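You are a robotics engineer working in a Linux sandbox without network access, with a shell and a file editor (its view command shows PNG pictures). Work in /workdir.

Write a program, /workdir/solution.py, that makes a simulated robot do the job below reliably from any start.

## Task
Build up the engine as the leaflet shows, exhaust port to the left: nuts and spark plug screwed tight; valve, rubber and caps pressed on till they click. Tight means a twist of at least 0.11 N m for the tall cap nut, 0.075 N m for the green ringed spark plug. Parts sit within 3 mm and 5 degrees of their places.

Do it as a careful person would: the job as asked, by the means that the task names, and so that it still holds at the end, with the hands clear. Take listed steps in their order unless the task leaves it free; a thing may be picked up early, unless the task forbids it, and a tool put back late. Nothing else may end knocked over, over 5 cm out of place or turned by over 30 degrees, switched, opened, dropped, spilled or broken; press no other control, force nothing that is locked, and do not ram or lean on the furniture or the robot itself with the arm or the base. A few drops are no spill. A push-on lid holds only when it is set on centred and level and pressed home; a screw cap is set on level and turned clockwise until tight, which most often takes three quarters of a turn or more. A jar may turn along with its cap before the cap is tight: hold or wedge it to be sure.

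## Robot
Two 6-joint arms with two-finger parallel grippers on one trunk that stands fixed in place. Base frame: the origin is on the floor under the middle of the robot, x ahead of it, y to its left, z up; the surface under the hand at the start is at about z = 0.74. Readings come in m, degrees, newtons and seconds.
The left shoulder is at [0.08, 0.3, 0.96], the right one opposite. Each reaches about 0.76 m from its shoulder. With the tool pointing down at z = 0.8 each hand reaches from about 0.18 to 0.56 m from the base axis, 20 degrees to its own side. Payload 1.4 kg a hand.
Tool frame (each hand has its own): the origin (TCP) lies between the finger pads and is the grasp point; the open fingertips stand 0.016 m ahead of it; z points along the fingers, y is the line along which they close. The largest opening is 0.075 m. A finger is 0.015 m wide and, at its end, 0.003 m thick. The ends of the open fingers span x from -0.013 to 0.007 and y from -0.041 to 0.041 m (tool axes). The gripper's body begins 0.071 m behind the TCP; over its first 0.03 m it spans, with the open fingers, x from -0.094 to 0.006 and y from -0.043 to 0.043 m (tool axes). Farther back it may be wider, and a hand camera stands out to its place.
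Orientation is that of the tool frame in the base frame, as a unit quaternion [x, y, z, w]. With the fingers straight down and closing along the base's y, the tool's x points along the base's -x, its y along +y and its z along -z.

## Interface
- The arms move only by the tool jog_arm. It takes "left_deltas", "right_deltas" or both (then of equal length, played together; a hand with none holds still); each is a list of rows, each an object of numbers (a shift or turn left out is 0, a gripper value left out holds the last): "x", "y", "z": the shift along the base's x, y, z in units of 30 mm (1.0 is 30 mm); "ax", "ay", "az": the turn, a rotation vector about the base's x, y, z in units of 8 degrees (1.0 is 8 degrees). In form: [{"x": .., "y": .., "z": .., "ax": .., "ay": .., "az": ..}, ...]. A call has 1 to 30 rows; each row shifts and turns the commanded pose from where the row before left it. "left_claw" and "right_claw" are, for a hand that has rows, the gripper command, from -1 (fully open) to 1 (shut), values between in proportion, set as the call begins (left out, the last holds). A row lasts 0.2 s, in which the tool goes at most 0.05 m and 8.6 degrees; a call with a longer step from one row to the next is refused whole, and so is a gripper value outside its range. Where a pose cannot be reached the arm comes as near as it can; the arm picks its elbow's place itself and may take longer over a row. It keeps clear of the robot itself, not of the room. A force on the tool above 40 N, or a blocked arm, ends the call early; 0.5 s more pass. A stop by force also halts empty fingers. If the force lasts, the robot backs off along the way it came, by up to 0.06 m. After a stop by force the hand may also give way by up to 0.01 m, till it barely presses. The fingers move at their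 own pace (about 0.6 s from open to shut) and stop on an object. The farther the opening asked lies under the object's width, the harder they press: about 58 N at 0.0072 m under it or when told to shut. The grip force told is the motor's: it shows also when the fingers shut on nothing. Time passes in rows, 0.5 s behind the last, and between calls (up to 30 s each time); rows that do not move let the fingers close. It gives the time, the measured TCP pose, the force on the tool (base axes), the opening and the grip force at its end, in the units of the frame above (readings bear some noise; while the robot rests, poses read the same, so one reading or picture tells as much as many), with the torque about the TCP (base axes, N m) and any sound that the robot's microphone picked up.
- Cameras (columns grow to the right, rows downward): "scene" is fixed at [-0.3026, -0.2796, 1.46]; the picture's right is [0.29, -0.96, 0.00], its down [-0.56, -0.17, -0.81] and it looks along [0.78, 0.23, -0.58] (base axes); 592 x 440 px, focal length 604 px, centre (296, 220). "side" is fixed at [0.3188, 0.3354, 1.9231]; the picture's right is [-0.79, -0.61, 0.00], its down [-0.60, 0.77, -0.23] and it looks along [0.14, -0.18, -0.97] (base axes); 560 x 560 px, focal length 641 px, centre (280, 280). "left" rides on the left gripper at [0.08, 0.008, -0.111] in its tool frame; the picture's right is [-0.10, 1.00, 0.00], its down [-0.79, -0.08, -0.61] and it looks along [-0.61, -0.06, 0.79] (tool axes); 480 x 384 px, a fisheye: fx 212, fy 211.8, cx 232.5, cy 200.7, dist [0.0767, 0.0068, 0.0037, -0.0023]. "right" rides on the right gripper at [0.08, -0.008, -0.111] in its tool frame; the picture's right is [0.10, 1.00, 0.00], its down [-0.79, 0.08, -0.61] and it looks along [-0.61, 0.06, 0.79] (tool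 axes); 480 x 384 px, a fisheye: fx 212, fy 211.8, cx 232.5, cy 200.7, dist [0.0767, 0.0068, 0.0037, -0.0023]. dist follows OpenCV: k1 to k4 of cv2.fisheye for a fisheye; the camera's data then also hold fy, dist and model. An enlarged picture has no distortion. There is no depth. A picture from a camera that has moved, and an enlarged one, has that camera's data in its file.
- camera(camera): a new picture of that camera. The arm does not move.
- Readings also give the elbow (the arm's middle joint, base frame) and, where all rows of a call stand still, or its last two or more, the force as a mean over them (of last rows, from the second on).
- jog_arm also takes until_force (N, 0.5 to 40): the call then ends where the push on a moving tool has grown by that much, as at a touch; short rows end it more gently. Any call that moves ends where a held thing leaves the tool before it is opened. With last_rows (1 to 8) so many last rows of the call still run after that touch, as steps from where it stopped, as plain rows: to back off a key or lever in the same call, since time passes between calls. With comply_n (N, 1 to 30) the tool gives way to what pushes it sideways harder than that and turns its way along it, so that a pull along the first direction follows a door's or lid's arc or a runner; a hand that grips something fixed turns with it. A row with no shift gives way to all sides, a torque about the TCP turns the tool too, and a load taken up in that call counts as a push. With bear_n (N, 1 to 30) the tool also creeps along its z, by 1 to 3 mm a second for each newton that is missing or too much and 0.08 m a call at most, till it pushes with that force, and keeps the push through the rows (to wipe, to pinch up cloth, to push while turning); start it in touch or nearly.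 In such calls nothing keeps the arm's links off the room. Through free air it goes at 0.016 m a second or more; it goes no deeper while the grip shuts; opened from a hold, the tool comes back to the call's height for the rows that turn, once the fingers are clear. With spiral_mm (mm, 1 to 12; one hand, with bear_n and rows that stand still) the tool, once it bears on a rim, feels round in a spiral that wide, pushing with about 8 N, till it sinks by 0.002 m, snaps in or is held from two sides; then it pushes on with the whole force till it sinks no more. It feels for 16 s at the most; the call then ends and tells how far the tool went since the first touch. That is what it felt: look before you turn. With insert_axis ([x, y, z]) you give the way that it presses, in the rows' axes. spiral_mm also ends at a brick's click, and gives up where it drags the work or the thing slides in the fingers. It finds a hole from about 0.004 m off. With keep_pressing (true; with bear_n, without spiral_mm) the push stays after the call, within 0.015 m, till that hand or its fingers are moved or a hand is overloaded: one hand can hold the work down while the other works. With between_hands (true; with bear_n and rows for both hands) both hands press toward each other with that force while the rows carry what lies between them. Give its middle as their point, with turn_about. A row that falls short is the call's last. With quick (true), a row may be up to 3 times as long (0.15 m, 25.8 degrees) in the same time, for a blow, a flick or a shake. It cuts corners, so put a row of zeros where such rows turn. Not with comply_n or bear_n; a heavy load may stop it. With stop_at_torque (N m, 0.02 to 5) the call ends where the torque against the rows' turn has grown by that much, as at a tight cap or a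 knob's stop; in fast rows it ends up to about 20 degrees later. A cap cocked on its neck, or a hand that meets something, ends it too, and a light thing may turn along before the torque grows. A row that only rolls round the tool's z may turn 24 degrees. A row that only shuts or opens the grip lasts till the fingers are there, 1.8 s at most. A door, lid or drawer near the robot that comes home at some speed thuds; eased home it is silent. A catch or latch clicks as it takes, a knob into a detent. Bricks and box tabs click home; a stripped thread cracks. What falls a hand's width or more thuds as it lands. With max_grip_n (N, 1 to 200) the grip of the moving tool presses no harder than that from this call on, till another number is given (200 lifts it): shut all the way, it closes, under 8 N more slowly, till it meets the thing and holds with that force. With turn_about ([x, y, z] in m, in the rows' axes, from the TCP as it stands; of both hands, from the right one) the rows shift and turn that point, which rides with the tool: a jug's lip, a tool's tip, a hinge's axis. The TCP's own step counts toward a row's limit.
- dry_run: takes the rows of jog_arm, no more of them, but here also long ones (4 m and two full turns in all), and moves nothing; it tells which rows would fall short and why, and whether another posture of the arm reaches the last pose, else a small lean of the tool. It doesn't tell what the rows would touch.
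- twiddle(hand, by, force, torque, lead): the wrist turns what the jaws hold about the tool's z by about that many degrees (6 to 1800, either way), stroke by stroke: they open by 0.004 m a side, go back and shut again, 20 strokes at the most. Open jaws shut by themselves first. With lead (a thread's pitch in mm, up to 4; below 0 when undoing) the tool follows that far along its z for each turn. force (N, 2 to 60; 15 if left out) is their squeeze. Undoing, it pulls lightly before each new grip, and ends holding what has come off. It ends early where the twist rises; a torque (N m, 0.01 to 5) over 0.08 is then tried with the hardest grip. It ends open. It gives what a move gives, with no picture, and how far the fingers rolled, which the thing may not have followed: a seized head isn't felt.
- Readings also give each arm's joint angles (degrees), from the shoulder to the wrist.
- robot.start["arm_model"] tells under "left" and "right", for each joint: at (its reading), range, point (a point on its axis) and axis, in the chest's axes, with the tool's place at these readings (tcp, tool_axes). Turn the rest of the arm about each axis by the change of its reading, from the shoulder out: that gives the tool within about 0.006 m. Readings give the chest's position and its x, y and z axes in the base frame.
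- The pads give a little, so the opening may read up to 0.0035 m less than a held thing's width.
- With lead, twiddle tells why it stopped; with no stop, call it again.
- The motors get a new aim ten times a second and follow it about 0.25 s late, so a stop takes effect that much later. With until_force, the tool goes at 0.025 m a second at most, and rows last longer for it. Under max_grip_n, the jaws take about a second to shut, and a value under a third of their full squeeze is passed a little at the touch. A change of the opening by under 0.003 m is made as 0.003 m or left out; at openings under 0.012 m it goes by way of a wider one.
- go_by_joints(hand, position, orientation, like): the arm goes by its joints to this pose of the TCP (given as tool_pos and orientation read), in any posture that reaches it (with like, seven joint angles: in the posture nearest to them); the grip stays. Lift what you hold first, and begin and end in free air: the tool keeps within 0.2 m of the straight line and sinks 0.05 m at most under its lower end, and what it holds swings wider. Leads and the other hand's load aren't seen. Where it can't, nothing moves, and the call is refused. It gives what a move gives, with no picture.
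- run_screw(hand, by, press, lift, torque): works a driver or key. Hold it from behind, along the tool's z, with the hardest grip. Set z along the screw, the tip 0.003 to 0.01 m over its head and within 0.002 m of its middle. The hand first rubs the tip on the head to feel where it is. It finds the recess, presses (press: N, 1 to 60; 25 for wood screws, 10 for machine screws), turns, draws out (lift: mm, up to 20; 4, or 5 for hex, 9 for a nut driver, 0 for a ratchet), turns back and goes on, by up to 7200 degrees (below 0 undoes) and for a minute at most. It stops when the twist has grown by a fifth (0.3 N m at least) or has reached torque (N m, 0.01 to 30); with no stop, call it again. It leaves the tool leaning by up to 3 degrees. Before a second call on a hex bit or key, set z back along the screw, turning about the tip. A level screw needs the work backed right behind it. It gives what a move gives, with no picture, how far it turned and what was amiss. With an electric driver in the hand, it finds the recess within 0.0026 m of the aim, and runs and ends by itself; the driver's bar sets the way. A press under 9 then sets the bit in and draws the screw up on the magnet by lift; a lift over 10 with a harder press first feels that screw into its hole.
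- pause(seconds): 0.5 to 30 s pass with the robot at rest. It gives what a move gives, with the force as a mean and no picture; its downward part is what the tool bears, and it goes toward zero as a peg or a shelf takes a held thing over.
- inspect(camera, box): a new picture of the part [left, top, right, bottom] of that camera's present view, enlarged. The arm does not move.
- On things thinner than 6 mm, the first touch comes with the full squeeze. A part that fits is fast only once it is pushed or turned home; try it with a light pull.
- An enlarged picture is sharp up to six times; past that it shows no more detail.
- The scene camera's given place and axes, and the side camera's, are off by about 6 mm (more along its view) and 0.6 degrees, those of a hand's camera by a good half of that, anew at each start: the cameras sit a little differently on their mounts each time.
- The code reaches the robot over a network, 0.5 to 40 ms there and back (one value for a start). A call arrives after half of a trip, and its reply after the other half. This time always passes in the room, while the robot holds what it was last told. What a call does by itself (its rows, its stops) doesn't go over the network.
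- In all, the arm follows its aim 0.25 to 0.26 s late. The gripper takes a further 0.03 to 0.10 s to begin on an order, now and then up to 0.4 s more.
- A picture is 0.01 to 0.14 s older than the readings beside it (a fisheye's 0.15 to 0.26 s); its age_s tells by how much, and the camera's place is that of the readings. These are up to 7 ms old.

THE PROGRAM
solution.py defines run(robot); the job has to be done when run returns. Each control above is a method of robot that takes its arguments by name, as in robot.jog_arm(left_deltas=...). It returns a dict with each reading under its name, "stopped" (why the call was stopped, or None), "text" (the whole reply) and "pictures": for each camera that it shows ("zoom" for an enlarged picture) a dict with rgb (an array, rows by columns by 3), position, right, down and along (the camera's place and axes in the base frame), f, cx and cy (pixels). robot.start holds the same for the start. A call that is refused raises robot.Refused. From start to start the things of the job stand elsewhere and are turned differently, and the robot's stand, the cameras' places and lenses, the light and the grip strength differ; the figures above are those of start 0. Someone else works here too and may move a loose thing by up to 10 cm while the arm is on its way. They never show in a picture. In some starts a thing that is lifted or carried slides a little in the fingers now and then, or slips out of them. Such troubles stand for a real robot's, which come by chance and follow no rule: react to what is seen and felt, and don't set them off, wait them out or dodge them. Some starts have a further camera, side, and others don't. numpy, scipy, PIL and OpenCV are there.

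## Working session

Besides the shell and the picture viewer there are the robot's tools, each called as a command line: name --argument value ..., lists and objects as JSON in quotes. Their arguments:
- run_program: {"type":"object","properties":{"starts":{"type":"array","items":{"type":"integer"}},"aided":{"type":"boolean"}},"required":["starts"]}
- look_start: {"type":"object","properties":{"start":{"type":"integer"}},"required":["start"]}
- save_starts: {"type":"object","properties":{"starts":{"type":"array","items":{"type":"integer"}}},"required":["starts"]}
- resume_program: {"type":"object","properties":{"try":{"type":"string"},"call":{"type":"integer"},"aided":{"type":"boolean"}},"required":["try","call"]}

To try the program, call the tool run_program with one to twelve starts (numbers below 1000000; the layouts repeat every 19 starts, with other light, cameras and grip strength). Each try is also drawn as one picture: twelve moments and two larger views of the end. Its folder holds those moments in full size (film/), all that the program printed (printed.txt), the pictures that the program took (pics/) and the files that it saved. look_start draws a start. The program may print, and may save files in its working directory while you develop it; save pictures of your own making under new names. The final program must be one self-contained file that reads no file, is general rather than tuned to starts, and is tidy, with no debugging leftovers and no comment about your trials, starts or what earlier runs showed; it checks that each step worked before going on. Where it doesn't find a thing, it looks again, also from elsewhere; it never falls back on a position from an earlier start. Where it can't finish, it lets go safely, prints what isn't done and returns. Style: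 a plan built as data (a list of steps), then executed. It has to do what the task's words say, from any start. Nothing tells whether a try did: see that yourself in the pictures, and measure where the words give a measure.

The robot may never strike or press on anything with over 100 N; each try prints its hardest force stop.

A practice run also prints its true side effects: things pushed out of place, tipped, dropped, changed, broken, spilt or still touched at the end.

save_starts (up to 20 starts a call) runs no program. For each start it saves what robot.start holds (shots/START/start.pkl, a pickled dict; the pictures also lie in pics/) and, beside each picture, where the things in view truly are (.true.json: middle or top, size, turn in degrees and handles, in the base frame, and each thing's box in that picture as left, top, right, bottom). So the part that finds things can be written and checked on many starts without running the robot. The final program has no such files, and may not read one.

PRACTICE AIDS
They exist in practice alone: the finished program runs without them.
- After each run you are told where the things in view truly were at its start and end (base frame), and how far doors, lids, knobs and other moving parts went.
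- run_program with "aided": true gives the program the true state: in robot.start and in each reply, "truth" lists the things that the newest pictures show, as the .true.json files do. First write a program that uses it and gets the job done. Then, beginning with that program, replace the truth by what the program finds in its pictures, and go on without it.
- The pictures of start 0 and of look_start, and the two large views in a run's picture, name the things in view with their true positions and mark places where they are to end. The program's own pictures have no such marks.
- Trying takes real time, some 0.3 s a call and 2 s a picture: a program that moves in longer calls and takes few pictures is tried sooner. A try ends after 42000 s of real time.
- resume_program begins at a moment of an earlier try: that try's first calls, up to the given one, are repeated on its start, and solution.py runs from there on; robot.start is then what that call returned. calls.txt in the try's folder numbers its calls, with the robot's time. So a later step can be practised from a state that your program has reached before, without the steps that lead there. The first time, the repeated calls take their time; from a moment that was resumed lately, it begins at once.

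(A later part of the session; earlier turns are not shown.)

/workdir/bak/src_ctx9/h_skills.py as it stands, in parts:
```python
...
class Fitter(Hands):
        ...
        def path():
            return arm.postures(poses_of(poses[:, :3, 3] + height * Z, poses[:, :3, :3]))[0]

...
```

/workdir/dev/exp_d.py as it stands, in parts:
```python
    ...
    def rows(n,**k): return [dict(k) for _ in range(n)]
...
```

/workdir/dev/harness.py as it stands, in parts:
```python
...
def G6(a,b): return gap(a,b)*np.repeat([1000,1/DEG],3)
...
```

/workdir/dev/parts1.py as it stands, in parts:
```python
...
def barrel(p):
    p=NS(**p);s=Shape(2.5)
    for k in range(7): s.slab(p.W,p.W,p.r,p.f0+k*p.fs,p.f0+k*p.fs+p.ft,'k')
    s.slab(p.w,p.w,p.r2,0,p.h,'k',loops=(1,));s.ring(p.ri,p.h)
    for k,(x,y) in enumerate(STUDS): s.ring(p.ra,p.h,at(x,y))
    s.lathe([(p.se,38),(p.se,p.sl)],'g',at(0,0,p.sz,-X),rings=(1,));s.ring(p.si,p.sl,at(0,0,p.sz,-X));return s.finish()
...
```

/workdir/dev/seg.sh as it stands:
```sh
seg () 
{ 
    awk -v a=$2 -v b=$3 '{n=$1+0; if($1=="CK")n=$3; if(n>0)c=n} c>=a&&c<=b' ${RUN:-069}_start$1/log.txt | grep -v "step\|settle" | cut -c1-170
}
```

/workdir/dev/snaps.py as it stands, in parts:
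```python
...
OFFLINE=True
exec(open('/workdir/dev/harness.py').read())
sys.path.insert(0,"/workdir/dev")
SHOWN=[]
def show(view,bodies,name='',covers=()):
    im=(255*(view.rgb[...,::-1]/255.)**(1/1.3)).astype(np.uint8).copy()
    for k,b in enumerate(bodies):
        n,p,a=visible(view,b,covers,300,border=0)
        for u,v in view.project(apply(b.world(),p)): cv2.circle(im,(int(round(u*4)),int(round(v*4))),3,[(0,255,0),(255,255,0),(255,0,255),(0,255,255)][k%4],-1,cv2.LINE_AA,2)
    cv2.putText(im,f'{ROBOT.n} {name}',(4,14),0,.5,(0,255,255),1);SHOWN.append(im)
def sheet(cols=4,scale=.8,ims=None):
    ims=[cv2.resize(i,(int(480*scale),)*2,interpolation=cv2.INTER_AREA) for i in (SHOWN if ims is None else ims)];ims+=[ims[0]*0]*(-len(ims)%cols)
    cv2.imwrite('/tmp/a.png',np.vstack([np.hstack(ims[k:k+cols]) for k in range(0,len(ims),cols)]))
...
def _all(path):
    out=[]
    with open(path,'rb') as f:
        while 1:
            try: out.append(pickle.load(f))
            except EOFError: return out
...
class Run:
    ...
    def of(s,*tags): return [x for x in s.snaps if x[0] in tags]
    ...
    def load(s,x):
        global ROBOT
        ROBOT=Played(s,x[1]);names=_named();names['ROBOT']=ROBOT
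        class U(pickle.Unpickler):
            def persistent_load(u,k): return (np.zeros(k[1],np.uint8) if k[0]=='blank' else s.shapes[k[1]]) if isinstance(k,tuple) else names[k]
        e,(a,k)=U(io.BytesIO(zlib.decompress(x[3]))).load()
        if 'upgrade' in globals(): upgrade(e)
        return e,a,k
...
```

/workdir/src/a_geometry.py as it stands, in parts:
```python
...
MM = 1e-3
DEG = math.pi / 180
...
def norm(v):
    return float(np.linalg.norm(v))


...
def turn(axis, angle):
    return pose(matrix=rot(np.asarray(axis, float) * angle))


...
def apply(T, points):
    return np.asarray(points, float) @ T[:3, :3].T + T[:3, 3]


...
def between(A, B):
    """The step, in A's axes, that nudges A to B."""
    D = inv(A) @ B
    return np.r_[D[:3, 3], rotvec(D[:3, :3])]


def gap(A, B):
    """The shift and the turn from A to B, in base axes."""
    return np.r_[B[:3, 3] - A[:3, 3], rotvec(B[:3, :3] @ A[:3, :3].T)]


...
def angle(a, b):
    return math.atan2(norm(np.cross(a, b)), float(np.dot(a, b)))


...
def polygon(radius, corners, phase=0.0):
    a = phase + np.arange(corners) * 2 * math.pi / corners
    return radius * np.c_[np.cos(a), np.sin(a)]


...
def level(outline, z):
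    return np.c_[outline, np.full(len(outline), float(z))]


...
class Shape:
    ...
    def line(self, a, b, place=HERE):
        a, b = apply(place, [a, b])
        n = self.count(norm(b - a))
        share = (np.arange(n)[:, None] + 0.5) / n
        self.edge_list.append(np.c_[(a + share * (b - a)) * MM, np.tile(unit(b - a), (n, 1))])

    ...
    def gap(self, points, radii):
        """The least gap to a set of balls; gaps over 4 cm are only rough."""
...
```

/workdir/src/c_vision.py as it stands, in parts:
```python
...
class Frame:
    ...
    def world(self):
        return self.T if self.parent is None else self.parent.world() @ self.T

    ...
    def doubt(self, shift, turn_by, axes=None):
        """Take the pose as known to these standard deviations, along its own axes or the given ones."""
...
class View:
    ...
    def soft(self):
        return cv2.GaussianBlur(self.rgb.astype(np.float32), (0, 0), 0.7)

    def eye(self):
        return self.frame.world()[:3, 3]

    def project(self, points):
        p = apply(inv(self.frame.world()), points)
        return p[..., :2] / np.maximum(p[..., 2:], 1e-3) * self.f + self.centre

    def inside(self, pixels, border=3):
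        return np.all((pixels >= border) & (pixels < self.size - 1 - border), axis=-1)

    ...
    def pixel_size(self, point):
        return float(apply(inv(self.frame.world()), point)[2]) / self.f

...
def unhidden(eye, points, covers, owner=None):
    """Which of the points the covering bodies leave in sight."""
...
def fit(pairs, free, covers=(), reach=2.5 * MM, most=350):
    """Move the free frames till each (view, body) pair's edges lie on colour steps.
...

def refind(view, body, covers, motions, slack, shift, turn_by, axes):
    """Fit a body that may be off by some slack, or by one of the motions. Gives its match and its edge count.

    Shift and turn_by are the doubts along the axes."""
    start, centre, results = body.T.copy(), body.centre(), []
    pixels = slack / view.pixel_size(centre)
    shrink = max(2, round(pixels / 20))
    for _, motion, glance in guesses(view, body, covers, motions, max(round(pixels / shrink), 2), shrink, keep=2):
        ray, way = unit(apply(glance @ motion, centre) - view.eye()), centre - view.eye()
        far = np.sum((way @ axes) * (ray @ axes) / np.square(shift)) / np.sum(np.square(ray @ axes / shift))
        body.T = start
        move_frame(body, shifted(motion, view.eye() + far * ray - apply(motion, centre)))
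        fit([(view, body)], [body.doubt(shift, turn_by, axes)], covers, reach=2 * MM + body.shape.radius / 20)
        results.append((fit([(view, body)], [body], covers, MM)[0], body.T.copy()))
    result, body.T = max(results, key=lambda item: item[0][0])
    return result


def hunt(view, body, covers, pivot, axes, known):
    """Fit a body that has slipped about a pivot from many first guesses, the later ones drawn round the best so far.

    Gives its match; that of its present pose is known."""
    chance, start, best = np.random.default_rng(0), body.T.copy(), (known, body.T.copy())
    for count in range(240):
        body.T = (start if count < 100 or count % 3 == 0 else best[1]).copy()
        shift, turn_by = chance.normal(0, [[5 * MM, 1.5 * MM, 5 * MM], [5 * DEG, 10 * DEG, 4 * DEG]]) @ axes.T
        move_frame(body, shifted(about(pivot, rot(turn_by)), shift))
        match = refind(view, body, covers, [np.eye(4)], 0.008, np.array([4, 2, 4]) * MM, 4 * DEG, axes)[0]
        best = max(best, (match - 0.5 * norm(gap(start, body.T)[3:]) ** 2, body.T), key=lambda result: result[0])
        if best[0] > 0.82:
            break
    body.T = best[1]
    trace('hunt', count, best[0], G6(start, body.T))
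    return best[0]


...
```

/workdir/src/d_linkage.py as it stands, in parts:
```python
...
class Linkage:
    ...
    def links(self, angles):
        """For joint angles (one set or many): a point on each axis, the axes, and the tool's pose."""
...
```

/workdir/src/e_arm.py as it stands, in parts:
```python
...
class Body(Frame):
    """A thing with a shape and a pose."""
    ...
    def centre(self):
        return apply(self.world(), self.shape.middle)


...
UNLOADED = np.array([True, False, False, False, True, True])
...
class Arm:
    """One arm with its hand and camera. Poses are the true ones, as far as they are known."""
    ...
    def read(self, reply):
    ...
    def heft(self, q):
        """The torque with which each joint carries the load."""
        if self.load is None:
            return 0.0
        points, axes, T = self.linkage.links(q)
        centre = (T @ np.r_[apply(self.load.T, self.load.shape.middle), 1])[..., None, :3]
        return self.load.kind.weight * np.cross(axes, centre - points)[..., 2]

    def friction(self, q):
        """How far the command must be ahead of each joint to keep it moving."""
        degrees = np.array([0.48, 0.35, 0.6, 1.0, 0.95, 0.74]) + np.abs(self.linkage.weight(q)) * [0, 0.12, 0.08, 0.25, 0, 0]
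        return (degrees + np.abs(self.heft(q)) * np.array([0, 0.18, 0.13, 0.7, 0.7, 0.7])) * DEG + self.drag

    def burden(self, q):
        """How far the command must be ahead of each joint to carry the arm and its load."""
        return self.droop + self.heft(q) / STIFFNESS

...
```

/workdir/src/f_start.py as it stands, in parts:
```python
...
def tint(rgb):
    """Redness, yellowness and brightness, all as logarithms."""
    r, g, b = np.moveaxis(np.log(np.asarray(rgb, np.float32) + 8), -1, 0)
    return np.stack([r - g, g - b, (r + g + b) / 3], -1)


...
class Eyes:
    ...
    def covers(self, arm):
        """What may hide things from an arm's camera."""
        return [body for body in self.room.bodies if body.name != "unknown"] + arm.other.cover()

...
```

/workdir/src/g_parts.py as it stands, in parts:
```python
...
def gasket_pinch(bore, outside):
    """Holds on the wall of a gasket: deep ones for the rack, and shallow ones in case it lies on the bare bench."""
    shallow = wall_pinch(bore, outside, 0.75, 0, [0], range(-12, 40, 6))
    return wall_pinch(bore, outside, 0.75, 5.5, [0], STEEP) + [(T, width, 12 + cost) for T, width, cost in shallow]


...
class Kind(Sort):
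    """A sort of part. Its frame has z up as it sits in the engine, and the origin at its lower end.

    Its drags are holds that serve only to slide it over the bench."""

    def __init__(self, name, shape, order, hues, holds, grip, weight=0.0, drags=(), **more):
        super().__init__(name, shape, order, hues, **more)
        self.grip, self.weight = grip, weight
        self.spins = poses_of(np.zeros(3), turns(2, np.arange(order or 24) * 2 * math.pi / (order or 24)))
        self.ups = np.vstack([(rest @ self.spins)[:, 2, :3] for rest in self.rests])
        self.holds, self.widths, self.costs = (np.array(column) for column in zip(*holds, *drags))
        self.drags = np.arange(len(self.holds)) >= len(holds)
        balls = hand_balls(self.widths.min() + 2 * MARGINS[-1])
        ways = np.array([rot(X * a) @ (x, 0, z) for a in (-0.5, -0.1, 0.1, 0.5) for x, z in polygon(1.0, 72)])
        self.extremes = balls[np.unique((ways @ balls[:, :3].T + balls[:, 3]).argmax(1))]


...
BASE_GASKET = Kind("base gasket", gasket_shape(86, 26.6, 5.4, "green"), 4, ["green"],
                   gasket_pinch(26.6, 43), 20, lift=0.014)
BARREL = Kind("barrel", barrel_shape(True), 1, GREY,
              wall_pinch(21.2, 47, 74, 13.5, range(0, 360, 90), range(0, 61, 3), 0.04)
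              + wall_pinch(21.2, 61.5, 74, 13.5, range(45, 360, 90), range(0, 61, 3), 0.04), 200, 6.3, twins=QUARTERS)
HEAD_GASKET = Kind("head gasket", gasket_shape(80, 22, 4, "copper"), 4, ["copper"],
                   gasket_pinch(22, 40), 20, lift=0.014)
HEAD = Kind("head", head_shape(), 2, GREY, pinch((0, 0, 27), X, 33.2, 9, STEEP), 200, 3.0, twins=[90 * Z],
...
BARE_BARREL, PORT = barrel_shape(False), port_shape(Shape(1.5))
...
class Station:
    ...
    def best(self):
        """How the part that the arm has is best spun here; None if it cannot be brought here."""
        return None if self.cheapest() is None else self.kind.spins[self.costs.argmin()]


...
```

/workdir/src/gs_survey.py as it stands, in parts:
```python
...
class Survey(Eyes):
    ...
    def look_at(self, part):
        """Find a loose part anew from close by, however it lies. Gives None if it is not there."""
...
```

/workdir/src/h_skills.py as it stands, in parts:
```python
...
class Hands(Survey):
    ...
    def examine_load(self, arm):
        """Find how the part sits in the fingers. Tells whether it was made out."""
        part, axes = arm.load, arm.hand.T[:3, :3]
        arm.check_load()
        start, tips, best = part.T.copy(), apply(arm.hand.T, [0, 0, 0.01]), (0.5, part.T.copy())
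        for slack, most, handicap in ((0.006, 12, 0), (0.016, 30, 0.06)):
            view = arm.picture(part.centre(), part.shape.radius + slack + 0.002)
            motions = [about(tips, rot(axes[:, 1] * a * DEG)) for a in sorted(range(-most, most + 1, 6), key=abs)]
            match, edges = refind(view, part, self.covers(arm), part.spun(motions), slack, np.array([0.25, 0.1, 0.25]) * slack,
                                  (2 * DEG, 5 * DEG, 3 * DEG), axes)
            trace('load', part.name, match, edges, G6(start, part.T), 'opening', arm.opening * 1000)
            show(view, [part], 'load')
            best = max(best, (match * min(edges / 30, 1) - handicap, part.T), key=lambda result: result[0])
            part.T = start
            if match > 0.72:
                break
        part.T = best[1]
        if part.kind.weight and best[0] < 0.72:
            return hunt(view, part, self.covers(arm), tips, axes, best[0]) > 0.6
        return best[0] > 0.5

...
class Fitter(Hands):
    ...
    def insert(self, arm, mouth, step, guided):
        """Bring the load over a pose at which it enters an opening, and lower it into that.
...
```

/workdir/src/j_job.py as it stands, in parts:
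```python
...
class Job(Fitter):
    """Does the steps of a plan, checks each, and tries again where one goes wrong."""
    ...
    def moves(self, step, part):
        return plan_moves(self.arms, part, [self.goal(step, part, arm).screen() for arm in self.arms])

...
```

```bash
cd /workdir; cat > /tmp/e2.py <<'E'
import sys;sys.path.insert(0,'/workdir/dev');from sub import *
f='src/c_vision.py'
sub(f,'''        results.append((fit([(view, body)], [body], covers, MM)[0], body.T.copy()))
    result, body.T = max(results, key=lambda item: item[0][0])
    return result
''','''        match, edges = fit([(view, body)], [body], covers, MM)[0]
        results.append((match * min(breadth(view, body) / 0.3, 1), edges, body.T.copy()))
    match, edges, body.T = max(results, key=lambda result: result[0])
    return match, edges
''')
sub(f,'''def refind(''','''def breadth(view, body):
    """The area that a body shows, by the square of its radius. A flat thing seen edge on would match any line."""
    outline = cv2.convexHull(view.project(apply(body.world(), body.shape.corners)).astype(np.float32))
    return cv2.contourArea(outline) * (view.pixel_size(body.centre()) / body.shape.radius) ** 2


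def refind(''')
sub(f,"def hunt(view, body, covers, pivot, axes, known):","def hunt(view, body, covers, pivot, axes, known, enough):")
sub(f,"        if best[0] > 0.82:","        if best[0] > enough:")
f='src/h_skills.py'
sub(f,'''            if match > 0.72:
                break
        part.T = best[1]
        if part.kind.weight and best[0] < 0.72:
            return hunt(view, part, self.covers(arm), tips, axes, best[0]) > 0.6
''','''            if match > part.kind.plain:
                break
        part.T = best[1]
        if part.shape.radius > 0.04 and best[0] < part.kind.plain:
            return hunt(view, part, self.covers(arm), tips, axes, best[0], part.kind.plain + 0.08) > 0.6
''')
f='src/g_parts.py'
sub(f,'''    Its drags are holds that serve only to slide it over the bench."""

    def __init__(self, name, shape, order, hues, holds, grip, weight=0.0, drags=(), **more):
        super().__init__(name, shape, order, hues, **more)
        self.grip, self.weight = grip, weight
''','''    Its drags are holds that serve only to slide it over the bench. From its plain match on, a fit is beyond doubt."""

    def __init__(self, name, shape, order, hues, holds, grip, weight=0.0, drags=(), plain=0.72, **more):
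        super().__init__(name, shape, order, hues, **more)
        self.grip, self.weight, self.plain = grip, weight, plain
''')
sub(f,"gasket_pinch(26.6, 43), 20, lift=0.014)","gasket_pinch(26.6, 43), 20, plain=0.82, lift=0.014)")
sub(f,"gasket_pinch(22, 40), 20, lift=0.014)","gasket_pinch(22, 40), 20, plain=0.86, lift=0.014)")
E
python3 /tmp/e2.py; cd dev; cat > t94.py <<'E'
import time
exec(open('snaps.py').read())
ims=[]
for run,n in (('073_start41',723),('073_start46',686),('073_start72',685),('073_start74',1094),('073_start71',615),('073_start71',650),('073_start71',750),('073_start74',1135)):
    R=Run(run);x=[x for x in R.of('examine_load') if x[1]>=n-1][0]
    e,a,k=R.load(x);arm=a[0];part=arm.load;start=part.T.copy();t=time.time()
    views=[];f=Arm.picture
    def pic(s,*a):
        if views and R.replies[ROBOT.n+1][0]!='inspect': return views[-1]
        views.append(f(s,*a));return views[-1]
    Arm.picture=pic
    r=e.examine_load(arm);Arm.picture=f
    print(run,x[1],r,G6(start,part.T),round(time.time()-t,1),'breadth',breadth(views[-1],part))
    show(views[-1],[part],run);ims.append(SHOWN[-1])
sheet(4,.8,ims)
E
python3 t94.py
```

```text
723 load head gasket 0.72 249 [ 1.94  2.54  1.3  -2.09  0.31  3.25] opening 17.40
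724 load head gasket 0.46 222 [-6.43 -0.25 -9.59  0.71 17.47 -1.67] opening 17.40
724 hunt 5 0.99 [-0.84 -2.47  1.7  -1.32 -0.54 -0.61]
073_start41 722 True [ 1.1   0.07  3.   -3.42 -0.19  2.64] 0.2 breadth 0.783330511315064
686 load head gasket 0.47 231 [ 1.53  0.74 -0.18  0.86  0.27  0.67] opening 16.70
687 load head gasket 0.47 307 [  3.28  -6.44  12.55  -0.28 -11.33   0.53] opening 16.70
687 hunt 101 0.96 [ 5.37 -0.23  3.53  6.25 -0.13 -6.91]
073_start46 685 True [ 5.37 -0.23  3.53  6.25 -0.13 -6.91] 2.0 breadth 0.5624049762865617
685 load head gasket 0.63 279 [ 3.22  0.2   3.78 -2.57 -0.72  0.9 ] opening 16.80
686 load head gasket 0.65 278 [ 3.2   0.19  4.23 -2.66 -0.85  0.43] opening 16.80
686 hunt 0 0.97 [-1.14 -0.68 -0.65 -1.04  0.85  3.02]
073_start72 684 True [ 2.08 -0.47  3.13 -3.59  0.07  3.94] 0.1 breadth 0.9576992084723976
1094 load head gasket 0.38 278 [ 2.99 -4.52  5.7   1.63 -0.2  -1.53] opening 16.60
1095 load head gasket 0.43 298 [ 11.76  -1.94   5.49   0.57 -24.9    0.19] opening 16.60
1095 hunt 27 0.95 [ 2.75  0.01  5.66  7.15 -0.37 -5.15]
073_start74 1093 True [ 2.75  0.01  5.66  7.15 -0.37 -5.15] 0.7 breadth 1.0704616881411233
615 load head gasket 0.39 217 [-2.24 -2.3  -6.87 -0.13  5.89  1.12] opening 17.20
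615 load head gasket 0.38 217 [-1.39 -2.45 -8.15 -0.03  5.99  1.06] opening 17.20
615 hunt 15 0.99 [ 1.96 -0.01  1.15 -1.9   0.03  2.83]
073_start71 614 True [ 1.96 -0.01  1.15 -1.9   0.03  2.83] 0.4 breadth 0.5729569439750568
655 load head gasket 0.59 236 [2.04 5.07 4.65 0.43 1.14 2.15] opening 17.20
656 load head gasket 0.63 238 [2.99 5.96 2.93 0.26 1.28 2.18] opening 17.20
656 hunt 20 0.95 [-0.67 -4.79 -0.79 -4.77 -1.21  0.78]
073_start71 654 True [ 1.37  0.28  3.85 -4.37  0.03  2.89] 0.5 breadth 0.4507525822383255
752 load head gasket 0.54 241 [ 0.85  0.09 -0.15 -2.9  -0.66 -2.64] opening 17.20
753 load head gasket 0.60 240 [ 1.89  1.47 -1.06 -0.95  0.06 -1.95] opening 17.20
753 hunt 10 0.97 [-0.6  -0.91  2.71  1.61 -0.06 -1.11]
073_start71 751 True [ 1.3   0.56  1.65  0.66  0.04 -3.05] 0.3 breadth 0.5762627776458692
1136 load head gasket 0.99 284 [-0.02  0.01  0.03 -0.02  0.01  0.01] opening 17.00
073_start74 1135 True [-0.02  0.01  0.03 -0.02  0.01  0.01] 0.1 breadth 1.1050682834266765
```

View /tmp/a.png

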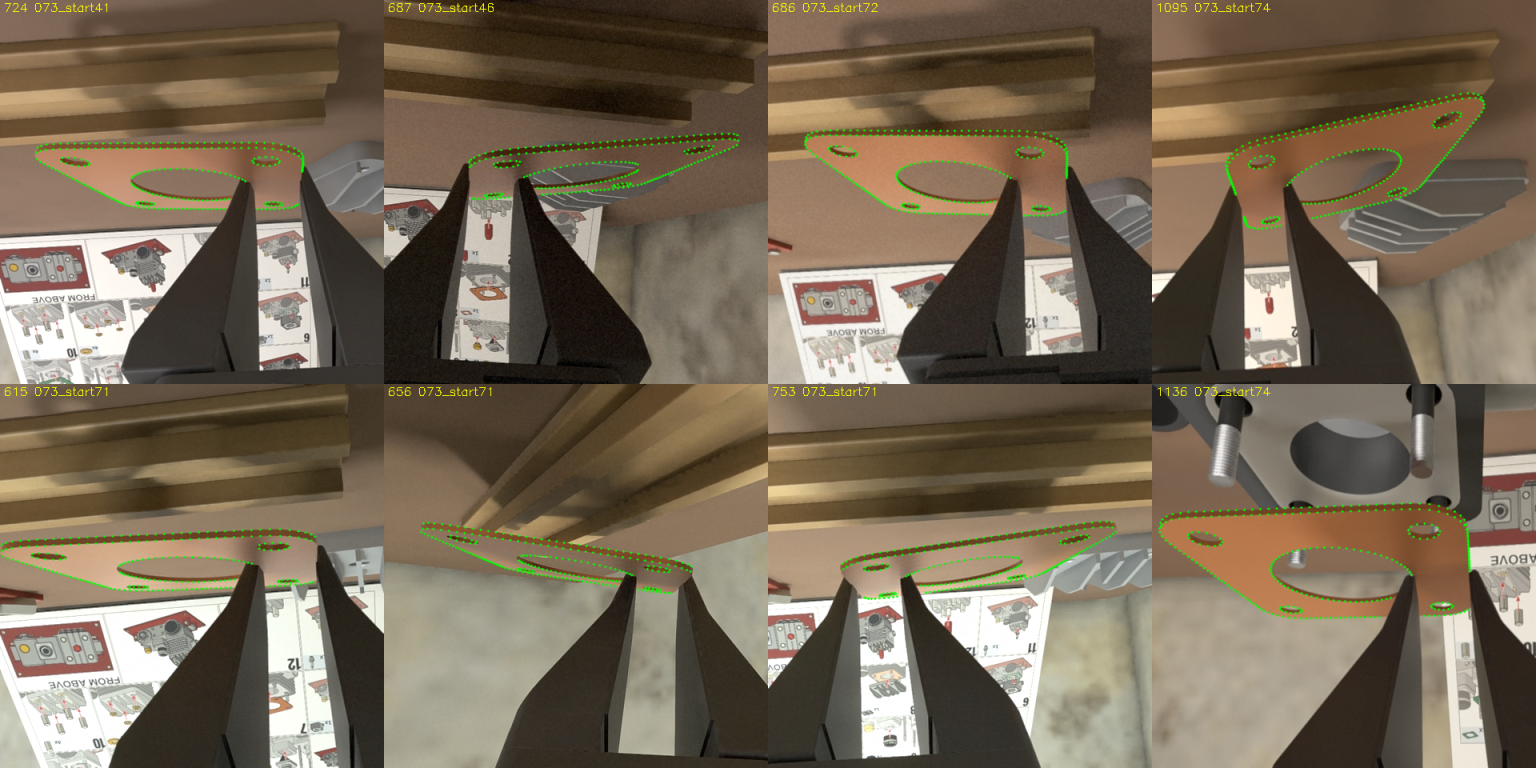

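```bash
cd /workdir/runs; . ../dev/seg.sh; RUN=073 seg 61 476 530 | cut -c1-200 | grep -v "^  \|Traceback" | head -60; sed -n '505,528p' 073_start61/replies.txt | cut -c1-260; echo; RUN=073 seg 72 515 660 | grep -i "port\|plan\|look at\|put down\|load\|CK" | cut -c1-170
```

```text
476 locate base gasket [0.95 0.7  0.42 0.38 0.62 0.51] [-0.41  0.32  0.01  0.2  -0.13 -0.26]
476 standing 0.13 False
CK call 476 t 505 cpu 59 done 6 base gasket
476 room nut 0.59 0.59
476 room nut 0.58 0.58
476 room nut 0.17 0.17
476 room nut 0.07 0.07
476 room washer 0.51 0.51
476 room washer 0.51 0.51
476 room washer 0.52 0.52
476 room washer 0.52 0.52
476 room plug 0.37 0.37
476 room plug cap 0.10 0.10
484 port [ -2.19 -20.15 -14.8    0.  ]
484 port [ 16.16 -73.63 -14.8  -11.4 ]
488 port [-11.12 -99.4  -11.27 -34.79]
492 port [  -8.15 -127.21  -34.96  -34.79]
496 port [ -38.22 -142.56  -34.96  -34.79]
496 look at barrel [(array([  1.07,   0.62,  -0.12,   0.6 ,  -0.29, 179.03]), 1.23)]
496 plan barrel 10.82 [('left', 'hold 100 lean 48', 'skew 0', 43, [0.0, -0.0, 0.08], 1.0)]
501 level [ 0.9  -2.12  1.08 -0.22  0.09  0.02]
502 examine barrel 0.78 [ 0.65 -0.86 -1.52  0.1   0.4   0.1 ]
504 examine barrel 0.78 [ 0.39  0.37 -0.46 -0.23  0.06  0.12]
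507 grip 29.30 of 28.82 57.20 [-0.46 -0.28 -0.6   0.01 -0.01  0.11]
509 load barrel 0.78 350 [-1.48  0.64  2.39 -1.19 -1.74 -0.42] opening 29.00
barrel: the left arm was stopped: stopped in row 16 (left hand): the arm was blocked; the commanded pose is now the measured one
CK call 511 t 596 cpu 94 trouble
513 load barrel 0.77 350 [-0.51  0.06  0.98 -0.29 -0.68 -0.01] opening 28.70
barrel: the left arm was stopped: stopped in row 19 (left hand): the arm was blocked; the commanded pose is now the measured one
CK call 515 t 603 cpu 94 trouble
519 load barrel 0.79 350 [-0.17  0.09  0.35 -0.18 -0.19 -0.04] opening 28.70
520 level [ 0.3  -1.63 -1.58 -0.03  0.04 -0.03]
barrel: the left arm was stopped: stopped in row 10 (left hand): the arm was blocked; the commanded pose is now the measured one
CK call 522 t 612 cpu 94 trouble
barrel: the left arm was stopped: stopped in row 8 (left hand): the arm was blocked; the commanded pose is now the measured one
CK call 524 t 617 cpu 94 trouble
FAILED [(6, 'barrel')]
<run_path>.Trouble: the left arm was stopped: stopped in row 5 (left hand): the arm was blocked; the commanded pose is now the measured one
CK call 528 t 623 cpu 94 crash
505 jog_arm {'left_deltas': 4} stopped=None | t: 585.1 / left joints allow a turn about the tool's z of: [130.0, -100.0]
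506 jog_arm {'left_deltas': 3} stopped=None | t: 586.2 / left joints allow a turn about the tool's z of: [130.0, -100.0]
507 jog_arm {'left_deltas': 7, 'left_claw': 1.0, 'max_grip_n': 200} stopped=None | t: 588.3 / left joints allow a turn about the tool's z of: [130.0, -100.0]
508 jog_arm {'left_deltas': 11} stopped=None | t: 591.0 / left joints allow a turn about the tool's z of: [130.0, -100.0]
509 inspect {'camera': 'left', 'box': [98.6087379647856, 53.94940982588932, 310.6465590023589, 266.96024008369295]} stopped=None | 1.80 times; it has an f, cx and cy of its own
510 go_by_joints {'hand': 'left', 'position': [0.6944206691971054, 0.009032107722864051, 0.9345430478001178], 'orientation': [0.029337148948840923, 0.8571715656551965, -0.09557420016530895, 0.5052344119184027], 'like': [26.6, 67.0, 0.0, 39.7, 22.9, 102.4, 14.6
511 jog_arm {'left_deltas': 16} stopped=stopped in row 16 (left hand): the arm was blocked; the commanded pose is now the measured one | t: 596.1 / left joints allow a turn about the tool's z of: [110.0, -120.0] / stops so far: 1 / stopped in row 16 (left hand
512 jog_arm {'left_deltas': 4} stopped=None | t: 597.5 / left joints allow a turn about the tool's z of: [20.0, -40.0] / stops so far: 1
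513 inspect {'camera': 'left', 'box': [99.92008358444605, 54.51990402462624, 310.40363356983045, 266.0234043470739]} stopped=None | 1.82 times; it has an f, cx and cy of its own
514 go_by_joints {'hand': 'left', 'position': [0.5440400241091272, -0.07689014293986586, 1.091965128136695], 'orientation': [0.338032569654191, 0.8116406277378796, -0.20214542449834863, 0.4314054944163645], 'like': [35.5, 59.2, 0.0, 15.4, 59.7, 81.0, -4.9]} st
515 jog_arm {'left_deltas': 19} stopped=stopped in row 19 (left hand): the arm was blocked; the commanded pose is now the measured one | t: 603.3 / left joints allow a turn about the tool's z of: [120.0, -120.0] / stops so far: 2 / stopped in row 19 (left hand
516 jog_arm {'left_deltas': 4} stopped=None | t: 604.6 / left joints allow a turn about the tool's z of: [120.0, -110.0] / stops so far: 2
517 go_by_joints {'hand': 'left', 'position': [0.6589129143405986, 0.04239038405442068, 0.9051281600769316], 'orientation': [0.1684657336723382, 0.8438101392009955, -0.12880710500427164, 0.4929629552616057], 'like': [22.4, 52.6, 0.0, 72.8, 2.2, 87.6, 1.0]} sto
518 jog_arm {'left_deltas': 7} stopped=None | t: 607.3 / left joints allow a turn about the tool's z of: [120.0, -110.0] / stops so far: 2
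519 inspect {'camera': 'left', 'box': [100.27262548401609, 54.728903476758404, 310.091731924199, 265.5643438548767]} stopped=None | 1.83 times; it has an f, cx and cy of its own
520 inspect {'camera': 'left', 'box': [67.02623220441862, 0.0, 334.3642438349929, 248.39095945198108]} stopped=None | 1.16 times; it has an f, cx and cy of its own
521 jog_arm {'left_deltas': 6} stopped=None | t: 609.1 / left joints allow a turn about the tool's z of: [120.0, -110.0] / stops so far: 2
522 jog_arm {'left_deltas': 10} stopped=stopped in row 10 (left hand): the arm was blocked; the commanded pose is now the measured one | t: 612.1 / left joints allow a turn about the tool's z of: [120.0, -120.0] / stops so far: 3 / stopped in row 10 (left hand
523 jog_arm {'left_deltas': 4} stopped=stopped in row 4 (left hand): the arm was blocked; the commanded pose is now the measured one | t: 614.0 / left joints allow a turn about the tool's z of: [120.0, -120.0] / stops so far: 4 / stopped in row 4 (left hand): 
524 jog_arm {'left_deltas': 8} stopped=stopped in row 8 (left hand): the arm was blocked; the commanded pose is now the measured one | t: 616.6 / left joints allow a turn about the tool's z of: [120.0, -120.0] / stops so far: 5 / stopped in row 8 (left hand): 
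525 jog_arm {'left_deltas': 4} stopped=stopped in row 4 (left hand): the arm was blocked; the commanded pose is now the measured one | t: 618.4 / left joints allow a turn about the tool's z of: [120.0, -120.0] / stops so far: 6 / stopped in row 4 (left hand): 
526 jog_arm {'left_deltas': 8} stopped=None | t: 620.5 / left joints allow a turn about the tool's z of: [120.0, -110.0] / stops so far: 6
527 go_by_joints {'hand': 'left', 'position': [0.6517780549828968, 0.04360405968229415, 0.9248054211338815], 'orientation': [0.17233634932636277, 0.8504429321229422, -0.13016830240705896, 0.47969074928693284], 'like': [22.2, 51.4, 0.0, 69.0, 6.7, 87.1, 0.9]} s
528 jog_arm {'left_deltas': 5} stopped=stopped in row 5 (left hand): the arm was blocked; the commanded pose is now the measured one | t: 623.3 / left joints allow a turn about the tool's z of: [120.0, -120.0] / stops so far: 7 / stopped in row 5 (left hand): 

CK call 516 t 566 cpu 65 placed base gasket
517 lock left [0.92] [-0.46  0.28 -1.28 -0.    0.11 -0.06]
CK call 518 t 566 cpu 66 done 6 base gasket
525 port [  0.     0.   -52.75   5.23]
525 port [  0.   -17.31 -85.44   0.53]
529 port [ -18.45  -28.66 -100.25   34.7 ]
529 look at barrel [(array([ 0.82,  1.63,  0.44,  0.1 , -0.06,  0.07]), 1.19)]
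529 plan barrel 6.26 [('right', 'hold 286 lean 39', 'skew 0', 57, [0.47, 0.28, 0.0], 1.0), ('right', 'hold 134 lean 24', 'skew 0', 42, [-0.0, -0.0, 0.08], 1.0)]
545 load barrel 0.71 350 [-4.7  -1.73  3.48  0.29 -5.06  0.67] opening 40.90
546 load barrel 0.74 350 [-4.62 -1.58  3.33  0.95 -5.3   1.43] opening 40.90
550 load barrel 0.87 350 [-0.3   0.14  0.47 -0.42  0.02 -0.37] opening 40.90
553 put down True [-4.16  1.07  5.87  0.77  0.58 -1.05]
563 port [  0.   -64.91 -32.21  -7.05]
563 port [ -26.96 -133.85  -37.87   -3.9 ]
567 port [ -47.36 -196.79  -36.8    -3.9 ]
571 port [ -73.57 -224.81  -27.89  -28.37]
575 port [ -73.57 -260.08  -68.06  -43.51]
575 look at barrel [(array([-0.6 , -1.27,  0.16, -0.34,  0.71, 89.02]), 1.08)]
575 plan barrel 0.22 [('right', 'hold 135 lean 27', 'skew 0', 42, [0.0, 0.0, 0.08], 1.0)]
593 load barrel 0.93 350 [ 0.21 -0.17 -0.49  0.72 -0.12  1.51] opening 27.50
596 load barrel 0.88 350 [-0.04  0.07 -0.06 -0.02 -0.02  0.02] opening 27.50
599 lock right [0.94] [-1.08 -0.42 -1.5  -0.23  0.01  0.13]
600 lock left [0.92] [ 2.92  1.22  0.12 -0.32  0.35 -0.3 ]
601 load barrel 0.88 350 [-0.01  0.06 -0.01 -0.02 -0.01  0.02] opening 27.50
607 lock right [0.96] [ 0.26 -0.3  -0.83 -0.01  0.15  0.01]
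611 lock right [0.96] [ 0.7  -0.54 -0.19  0.07  0.05  0.01]
615 lock right [0.95] [-0.77  0.5  -0.35  0.06 -0.05  0.17]
619 lock right [0.95] [-0.2   0.07 -0.23  0.02 -0.02  0.08]
623 lock right [0.95] [ 0.11  0.06  0.05  0.01 -0.02  0.03]
627 lock right [0.95] [ 0.29  0.03  0.05 -0.02 -0.04  0.03]
632 lock right [0.91] [-1.48 -0.13 -0.29  0.19 -0.17 -0.04]
636 lock right [0.9] [-0.25  0.09  0.7   0.2  -0.29  0.01]
641 lock right [0.86] [-0.61  0.28 -0.31 -0.06  0.1  -0.11]
645 lock right [0.86] [ 0.24 -0.54  0.22 -0.06 -0.23  0.3 ]
649 lock right [0.85] [-0.33  0.2   0.3   0.13 -0.05 -0.01]
653 lock right [0.88] [ 0.24  0.13 -0.11  0.1  -0.1  -0.1 ]
CK call 656 t 757 cpu 113 placed barrel
657 lock right [0.88] [ 0.3  -1.04  0.06 -0.05 -0.21  0.09]
CK call 658 t 757 cpu 113 done 7 barrel
```

```bash
cd /workdir/dev; cat > t95.py <<'E'
exec(open('snaps.py').read())
def trace(*a):pass
ims=[]
for run,n in (('073_start61',477),('073_start72',556)):
    R=Run(run);x=[x for x in R.of('look_at') if x[1]>=n-1][0]
    e,a,k=R.load(x);got=[]
    def fp(self,barrel,views):
        for view in views:
            bare = Body("barrel", BARE_BARREL, barrel.T)
            covers = [bare] + [body for body in self.room.bodies if body is not barrel]
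            fit([(view, bare)], [bare.doubt(2 * MM, 0.5 * DEG)], covers, reach=4 * MM)
            ports=[Body('port',PORT,bare.T@turn(Z,k*math.pi/2)) for k in range(4)]
            print([np.round(fit([(view, p)], [p.doubt(0.2 * MM, 0.1 * DEG)], covers, MM)[0],2).tolist() for p in ports])
            show(view,ports,run,covers);ims.append(SHOWN[-1])
    Job.find_port=fp
    e.look_at(*a)
sheet(5,.7,ims)
E
python3 t95.py
```

```text
[[0.42, 17.0], [0.41, 145.0], [0.14, 36.0], [0.0, 0.0]]
[[0.68, 143.0], [0.04, 104.0], [0.0, 0.0], [0.2, 33.0]]
[[0.36, 142.0], [0.03, 50.0], [0.94, 9.0], [0.03, 45.0]]
[[0.59, 70.0], [0.36, 143.0], [0.04, 46.0], [0.0, 0.0]]
[[0.33, 134.0], [0.44, 142.0], [0.0, 0.0], [0.0, 0.0]]
[[0.0, 0.0], [0.01, 120.0], [0.32, 141.0], [0.01, 13.0]]
[[0.01, 50.0], [0.0, 126.0], [0.41, 40.0], [1.0, 7.0]]
[[0.03, 39.0], [0.11, 142.0], [0.57, 51.0], [0.0, 0.0]]
[[0.02, 49.0], [0.0, 51.0], [0.72, 51.0], [0.06, 50.0]]
[[0.0, 0.0], [0.01, 65.0], [0.27, 142.0], [0.09, 33.0]]
```

View /tmp/a.png

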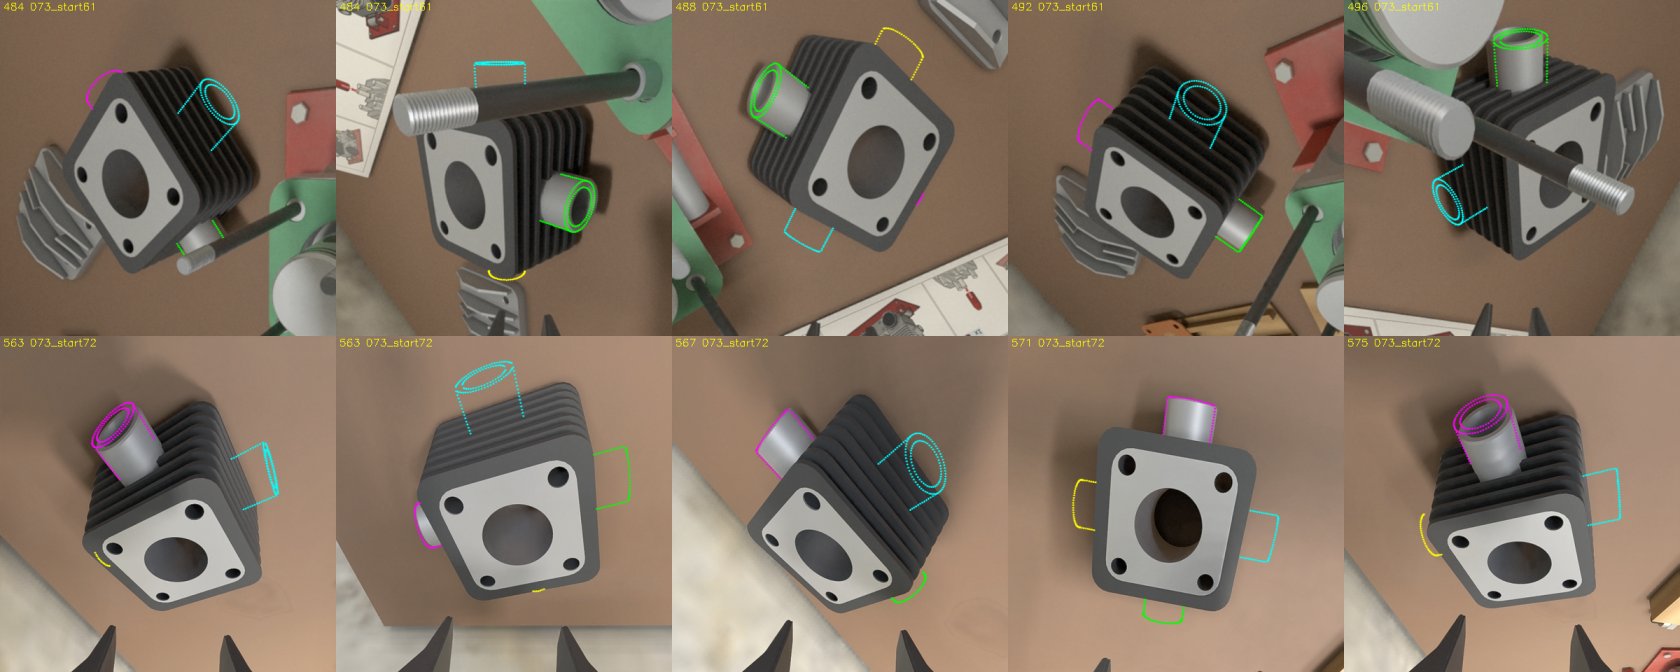

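```bash
cd /workdir/dev; grep -n -A8 "^def tint" ../src/*.py | cut -c1-170; cat > t95.py <<'E'
exec(open('snaps.py').read())
def trace(*a):pass
SK=np.array([(-x,15*math.sin(a),38+15*math.cos(a)) for x in (52,55,58,61,64) for a in np.radians(np.arange(-60,61,12))])*MM
SK=SK*[1,1.03,1]+np.outer(np.cos(np.tile(np.radians(np.arange(-60,61,12)),5)),[0,0,.00045])
fits=[]
for s in (38,41,44,46,50,54,58,61,62,71,72,74):
  R=Run(f'073_start{s}')
  for x in R.of('look_at'):
    if x[2]!=6: continue
    e,a,k=R.load(x)
    if a[0].kind is not BARREL: continue
    def fp(self,barrel,views):
        tot=np.zeros(4);cnt=np.zeros(4);rows=[];pairs=[]
        try:
          for view in views:
            bare = Body("barrel", BARE_BARREL, barrel.T)
            covers = view.covers+[bare] + [body for body in self.room.bodies if body is not barrel]
            fit([(view, bare)], [bare.doubt(2 * MM, 0.5 * DEG)], covers, reach=4 * MM)
            def colours(points,covers):
                points=points[view.inside(view.project(points))];u,v=view.project(points[unhidden(view.eye(),points,covers)]).round().astype(int).T
                return tint(view.soft[v,u])
            plate=np.median(colours(apply(bare.T,level(polygon(.029,24),.0745)),covers),0);row=[]
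            for k in range(4):
                port=Body('port',PORT,bare.T@turn(Z,k*math.pi/2))
                d=colours(apply(port.T,SK),covers+[port])-plate
                like=np.exp(-np.sum((d[:,:2]/.12)**2,1))*np.clip((d[:,2]+.85)/.3,0,1)
                tot[k]+=like.sum();cnt[k]+=len(like);row.append(f"{like.mean() if len(like) else 0:.2f}/{len(like):2d}")
            rows.append(' '.join(row));pairs.append((view,bare.T,covers))
        except StopIteration: pass
        except RuntimeError: pass
        print(s,x[1],(tot/(cnt+10)).round(2),' | '.join(rows[:3]))
        k=(tot/(cnt+10)).argmax()
        for view,T,covers in pairs:
            port=Body('port',PORT,T@turn(Z,k*math.pi/2));t0=port.T.copy()
            m,n=fit([(view,port)],[port.doubt(2*MM,.1*DEG)],covers,3*MM)[0]
            if n>100 and m>.7: fits.append(np.r_[between(t0,port.T)[:3]*1000,between(barrel.T,T)[2]*1000])
    Job.find_port=fp
    try: e.look_at(*a)
    except StopIteration: print('stop')
print(np.array(fits).round(1).T)
E
python3 t95.py 2>&1 | grep -v Warn
```

```text
../src/f_start.py:3:def tint(rgb):
../src/f_start.py-4-    """Redness, yellowness and brightness, all as logarithms."""
../src/f_start.py-5-    r, g, b = np.moveaxis(np.log(np.asarray(rgb, np.float32) + 8), -1, 0)
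../src/f_start.py-6-    return np.stack([r - g, g - b, (r + g + b) / 3], -1)
../src/f_start.py-7-
../src/f_start.py-8-
../src/f_start.py-9-def lock(view, engine, frame, covers=(), turn_by=8, reach=24):
../src/f_start.py-10-    """Find a badly known frame that carries the camera by the engine's edges. Gives the match."""
../src/f_start.py-11-    start, results = frame.T.copy(), []
38 485 [0.56 0.   0.   0.  ] 0.59/39 0.00/55 0.00/31 0.00/ 0 | 0.64/55 0.00/50 0.00/ 0 0.00/ 0
38 499 [0.   0.   0.01 0.53] 0.00/ 0 0.00/ 0 0.00/ 0 0.50/55 | 0.00/50 0.00/ 0 0.04/ 5 0.34/55 | 0.00/ 0 0.00/ 0 0.01/ 7 0.86/55
38 525 [0.   0.01 0.01 0.75] 0.00/ 0 0.00/40 0.02/ 8 0.70/40 | 0.00/34 0.21/ 5 0.00/31 0.72/15 | 0.00/ 0 0.00/ 0 0.02/23 0.85/23
41 496 [0.41 0.   0.   0.  ] 0.48/55 0.00/ 0 0.00/ 0 0.00/55 | 0.40/ 5 0.00/ 0 0.01/50 0.00/55 | 0.00/ 0 0.00/ 0 0.00/55 0.00/55
41 537 [0.   0.   0.02 0.55] 0.00/ 0 0.00/55 0.06/55 0.00/ 0 | 0.00/ 0 0.02/29 0.00/55 0.49/55 | 0.00/50 0.00/55 0.00/16 0.00/ 0
Traceback (most recent call last):
  File "/workdir/dev/t95.py", line 38, in <module>
    try: e.look_at(*a)
         ~~~~~~~~~^^^^
  File "<string>", line 92, in g
  File "/workdir/src/gs_survey.py", line 151, in look_at
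    self.find_port(found[0], itertools.islice(itertools.chain(views, further), 1, None, 2))
    ~~~~~~~~~~~~~~^^^^^^^^^^^^^^^^^^^^^^^^^^^^^^^^^^^^^^^^^^^^^^^^^^^^^^^^^^^^^^^^^^^^^^^^^
  File "/workdir/dev/t95.py", line 15, in fp
    for view in views:
                ^^^^^
  File "/workdir/src/gs_survey.py", line 86, in close_views
    arm.other.park()
    ~~~~~~~~~~~~~~^^
  File "/workdir/src/e_arm.py", line 340, in park
    self.travel(FOLDED, rest=0)
    ~~~~~~~~~~~^^^^^^^^^^^^^^^^
  File "/workdir/src/e_arm.py", line 321, in travel
    raise Trouble(f"the {self.side} arm did not get through")
Trouble: the right arm did not get through
```

```bash
cd /workdir/dev; cat > t96.py <<'E'
exec(open('snaps.py').read())
for s in (61,72,41,38):
  R=Run(f'073_start{s}');e,a,k=R.load(R.of('examine_load')[0]);out=[]
  for tag,side,path,q,aim,w,load,ft in _all(R.dir+'/moves.pkl'):
    if load=='barrel':
        arm=[x for x in e.arms if x.side==side][0];L=arm.linkage
        x=[x for x in R.of('examine_load') if x[2]==6][0];e2,a2,_=R.load(x);arm=a2[0]
        arm.linkage=L
        cmd=path[-1]+arm.burden(path[-1])
        g=gap(L.links(q)[2],L.links(cmd)[2]);b=gap(L.links(path[-1])[2],L.links(cmd)[2]);f=gap(L.links(path[-1])[2],L.links(path[-1]+arm.friction(q)*np.sign(arm.heft(q))*~UNLOADED)[2])
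        out.append(f"lean {angle(L.links(q)[2][:3,2],-Z)/DEG:.0f} gap {norm(g[:3])*1000:.0f} {norm(g[3:])/DEG:.1f} burden {norm(b[:3])*1000:.0f} {norm(b[3:])/DEG:.1f} fric {norm(f[:3])*1000:.0f} {norm(f[3:])/DEG:.1f} off {((q-path[-1])/DEG).round(1)}")
  print(s);print('\n'.join(out[:12 if s==61 else 4]))
E
python3 t96.py
```

```text
61
lean 51 gap 74 11.0 burden 77 11.6 fric 50 6.2 off [-0.1  0.  -0.3 -0.4 -0.2  0. ]
lean 47 gap 75 13.2 burden 61 10.3 fric 39 5.6 off [-0.1 -3.2  7.9 -1.7  0.   0.3]
lean 50 gap 94 14.6 burden 75 11.4 fric 46 5.8 off [-0.1  0.8  0.3  2.1 -0.1  0.1]
lean 56 gap 63 8.8 burden 75 11.4 fric 47 6.0 off [ 0.  -0.5  0.2 -2.3 -0.1 -0. ]
lean 54 gap 70 10.3 burden 75 11.3 fric 47 6.0 off [-0.2 -0.3  0.4 -1.1 -0.2  0.2]
lean 53 gap 73 11.2 burden 75 11.3 fric 47 5.9 off [-0.2 -0.2 -0.   0.2  0.   0.1]
lean 51 gap 88 14.1 burden 75 11.4 fric 46 5.9 off [ 0.   0.7 -0.4  2.5 -0.1  0.1]
lean 53 gap 53 6.6 burden 69 10.6 fric 45 6.0 off [ 0.1  1.  -1.9 -3.1  0.  -0.1]
lean 41 gap 89 14.7 burden 68 10.2 fric 45 5.7 off [-0.   0.6  0.1  3.9 -0.4  0.2]
72
lean 38 gap 62 9.7 burden 56 9.1 fric 43 5.8 off [-0.   0.4  0.2  0.2 -0.1  0.2]
lean 35 gap 28 3.6 burden 25 3.2 fric 22 2.1 off [-0.5  0.5 -0.5 -0.1  0.4  0.3]
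lean 34 gap 25 3.9 burden 25 3.2 fric 21 2.1 off [-0.2 -0.1 -0.4  1.3  0.1 -0.2]
lean 35 gap 19 3.8 burden 25 3.2 fric 22 2.1 off [-0.2 -0.9 -0.8  2.2  0.1  0.6]
41
lean 35 gap 54 8.5 burden 57 8.5 fric 42 5.4 off [-0.1 -0.1 -0.4  0.5  0.1  0.1]
lean 32 gap 48 8.5 burden 46 7.6 fric 35 5.0 off [ 0.   0.1 -0.2  1.  -0.7  0.3]
lean 32 gap 47 8.4 burden 47 7.6 fric 36 5.1 off [-0.1  0.5 -1.2  1.4 -0.3  0.3]
lean 32 gap 44 7.4 burden 47 7.6 fric 36 5.1 off [-0.  -0.3 -0.2  0.2 -0.2  0.1]
38
lean 48 gap 15 1.5 burden 61 9.6 fric 41 5.7 off [ 0.  -4.9 -1.5 -3.6 -0.7  0.2]
lean 40 gap 51 8.5 burden 51 8.7 fric 35 5.0 off [-0.1 -0.5  0.8 -0.4 -0.  -0.1]
lean 38 gap 50 8.9 burden 44 8.9 fric 30 5.0 off [ 0.1 -1.8  5.7 -3.8 -0.5 -0.3]
lean 39 gap 46 8.5 burden 48 9.1 fric 31 5.0 off [ 0.2  0.1 -0.1 -0.6 -0.1 -0.1]
```

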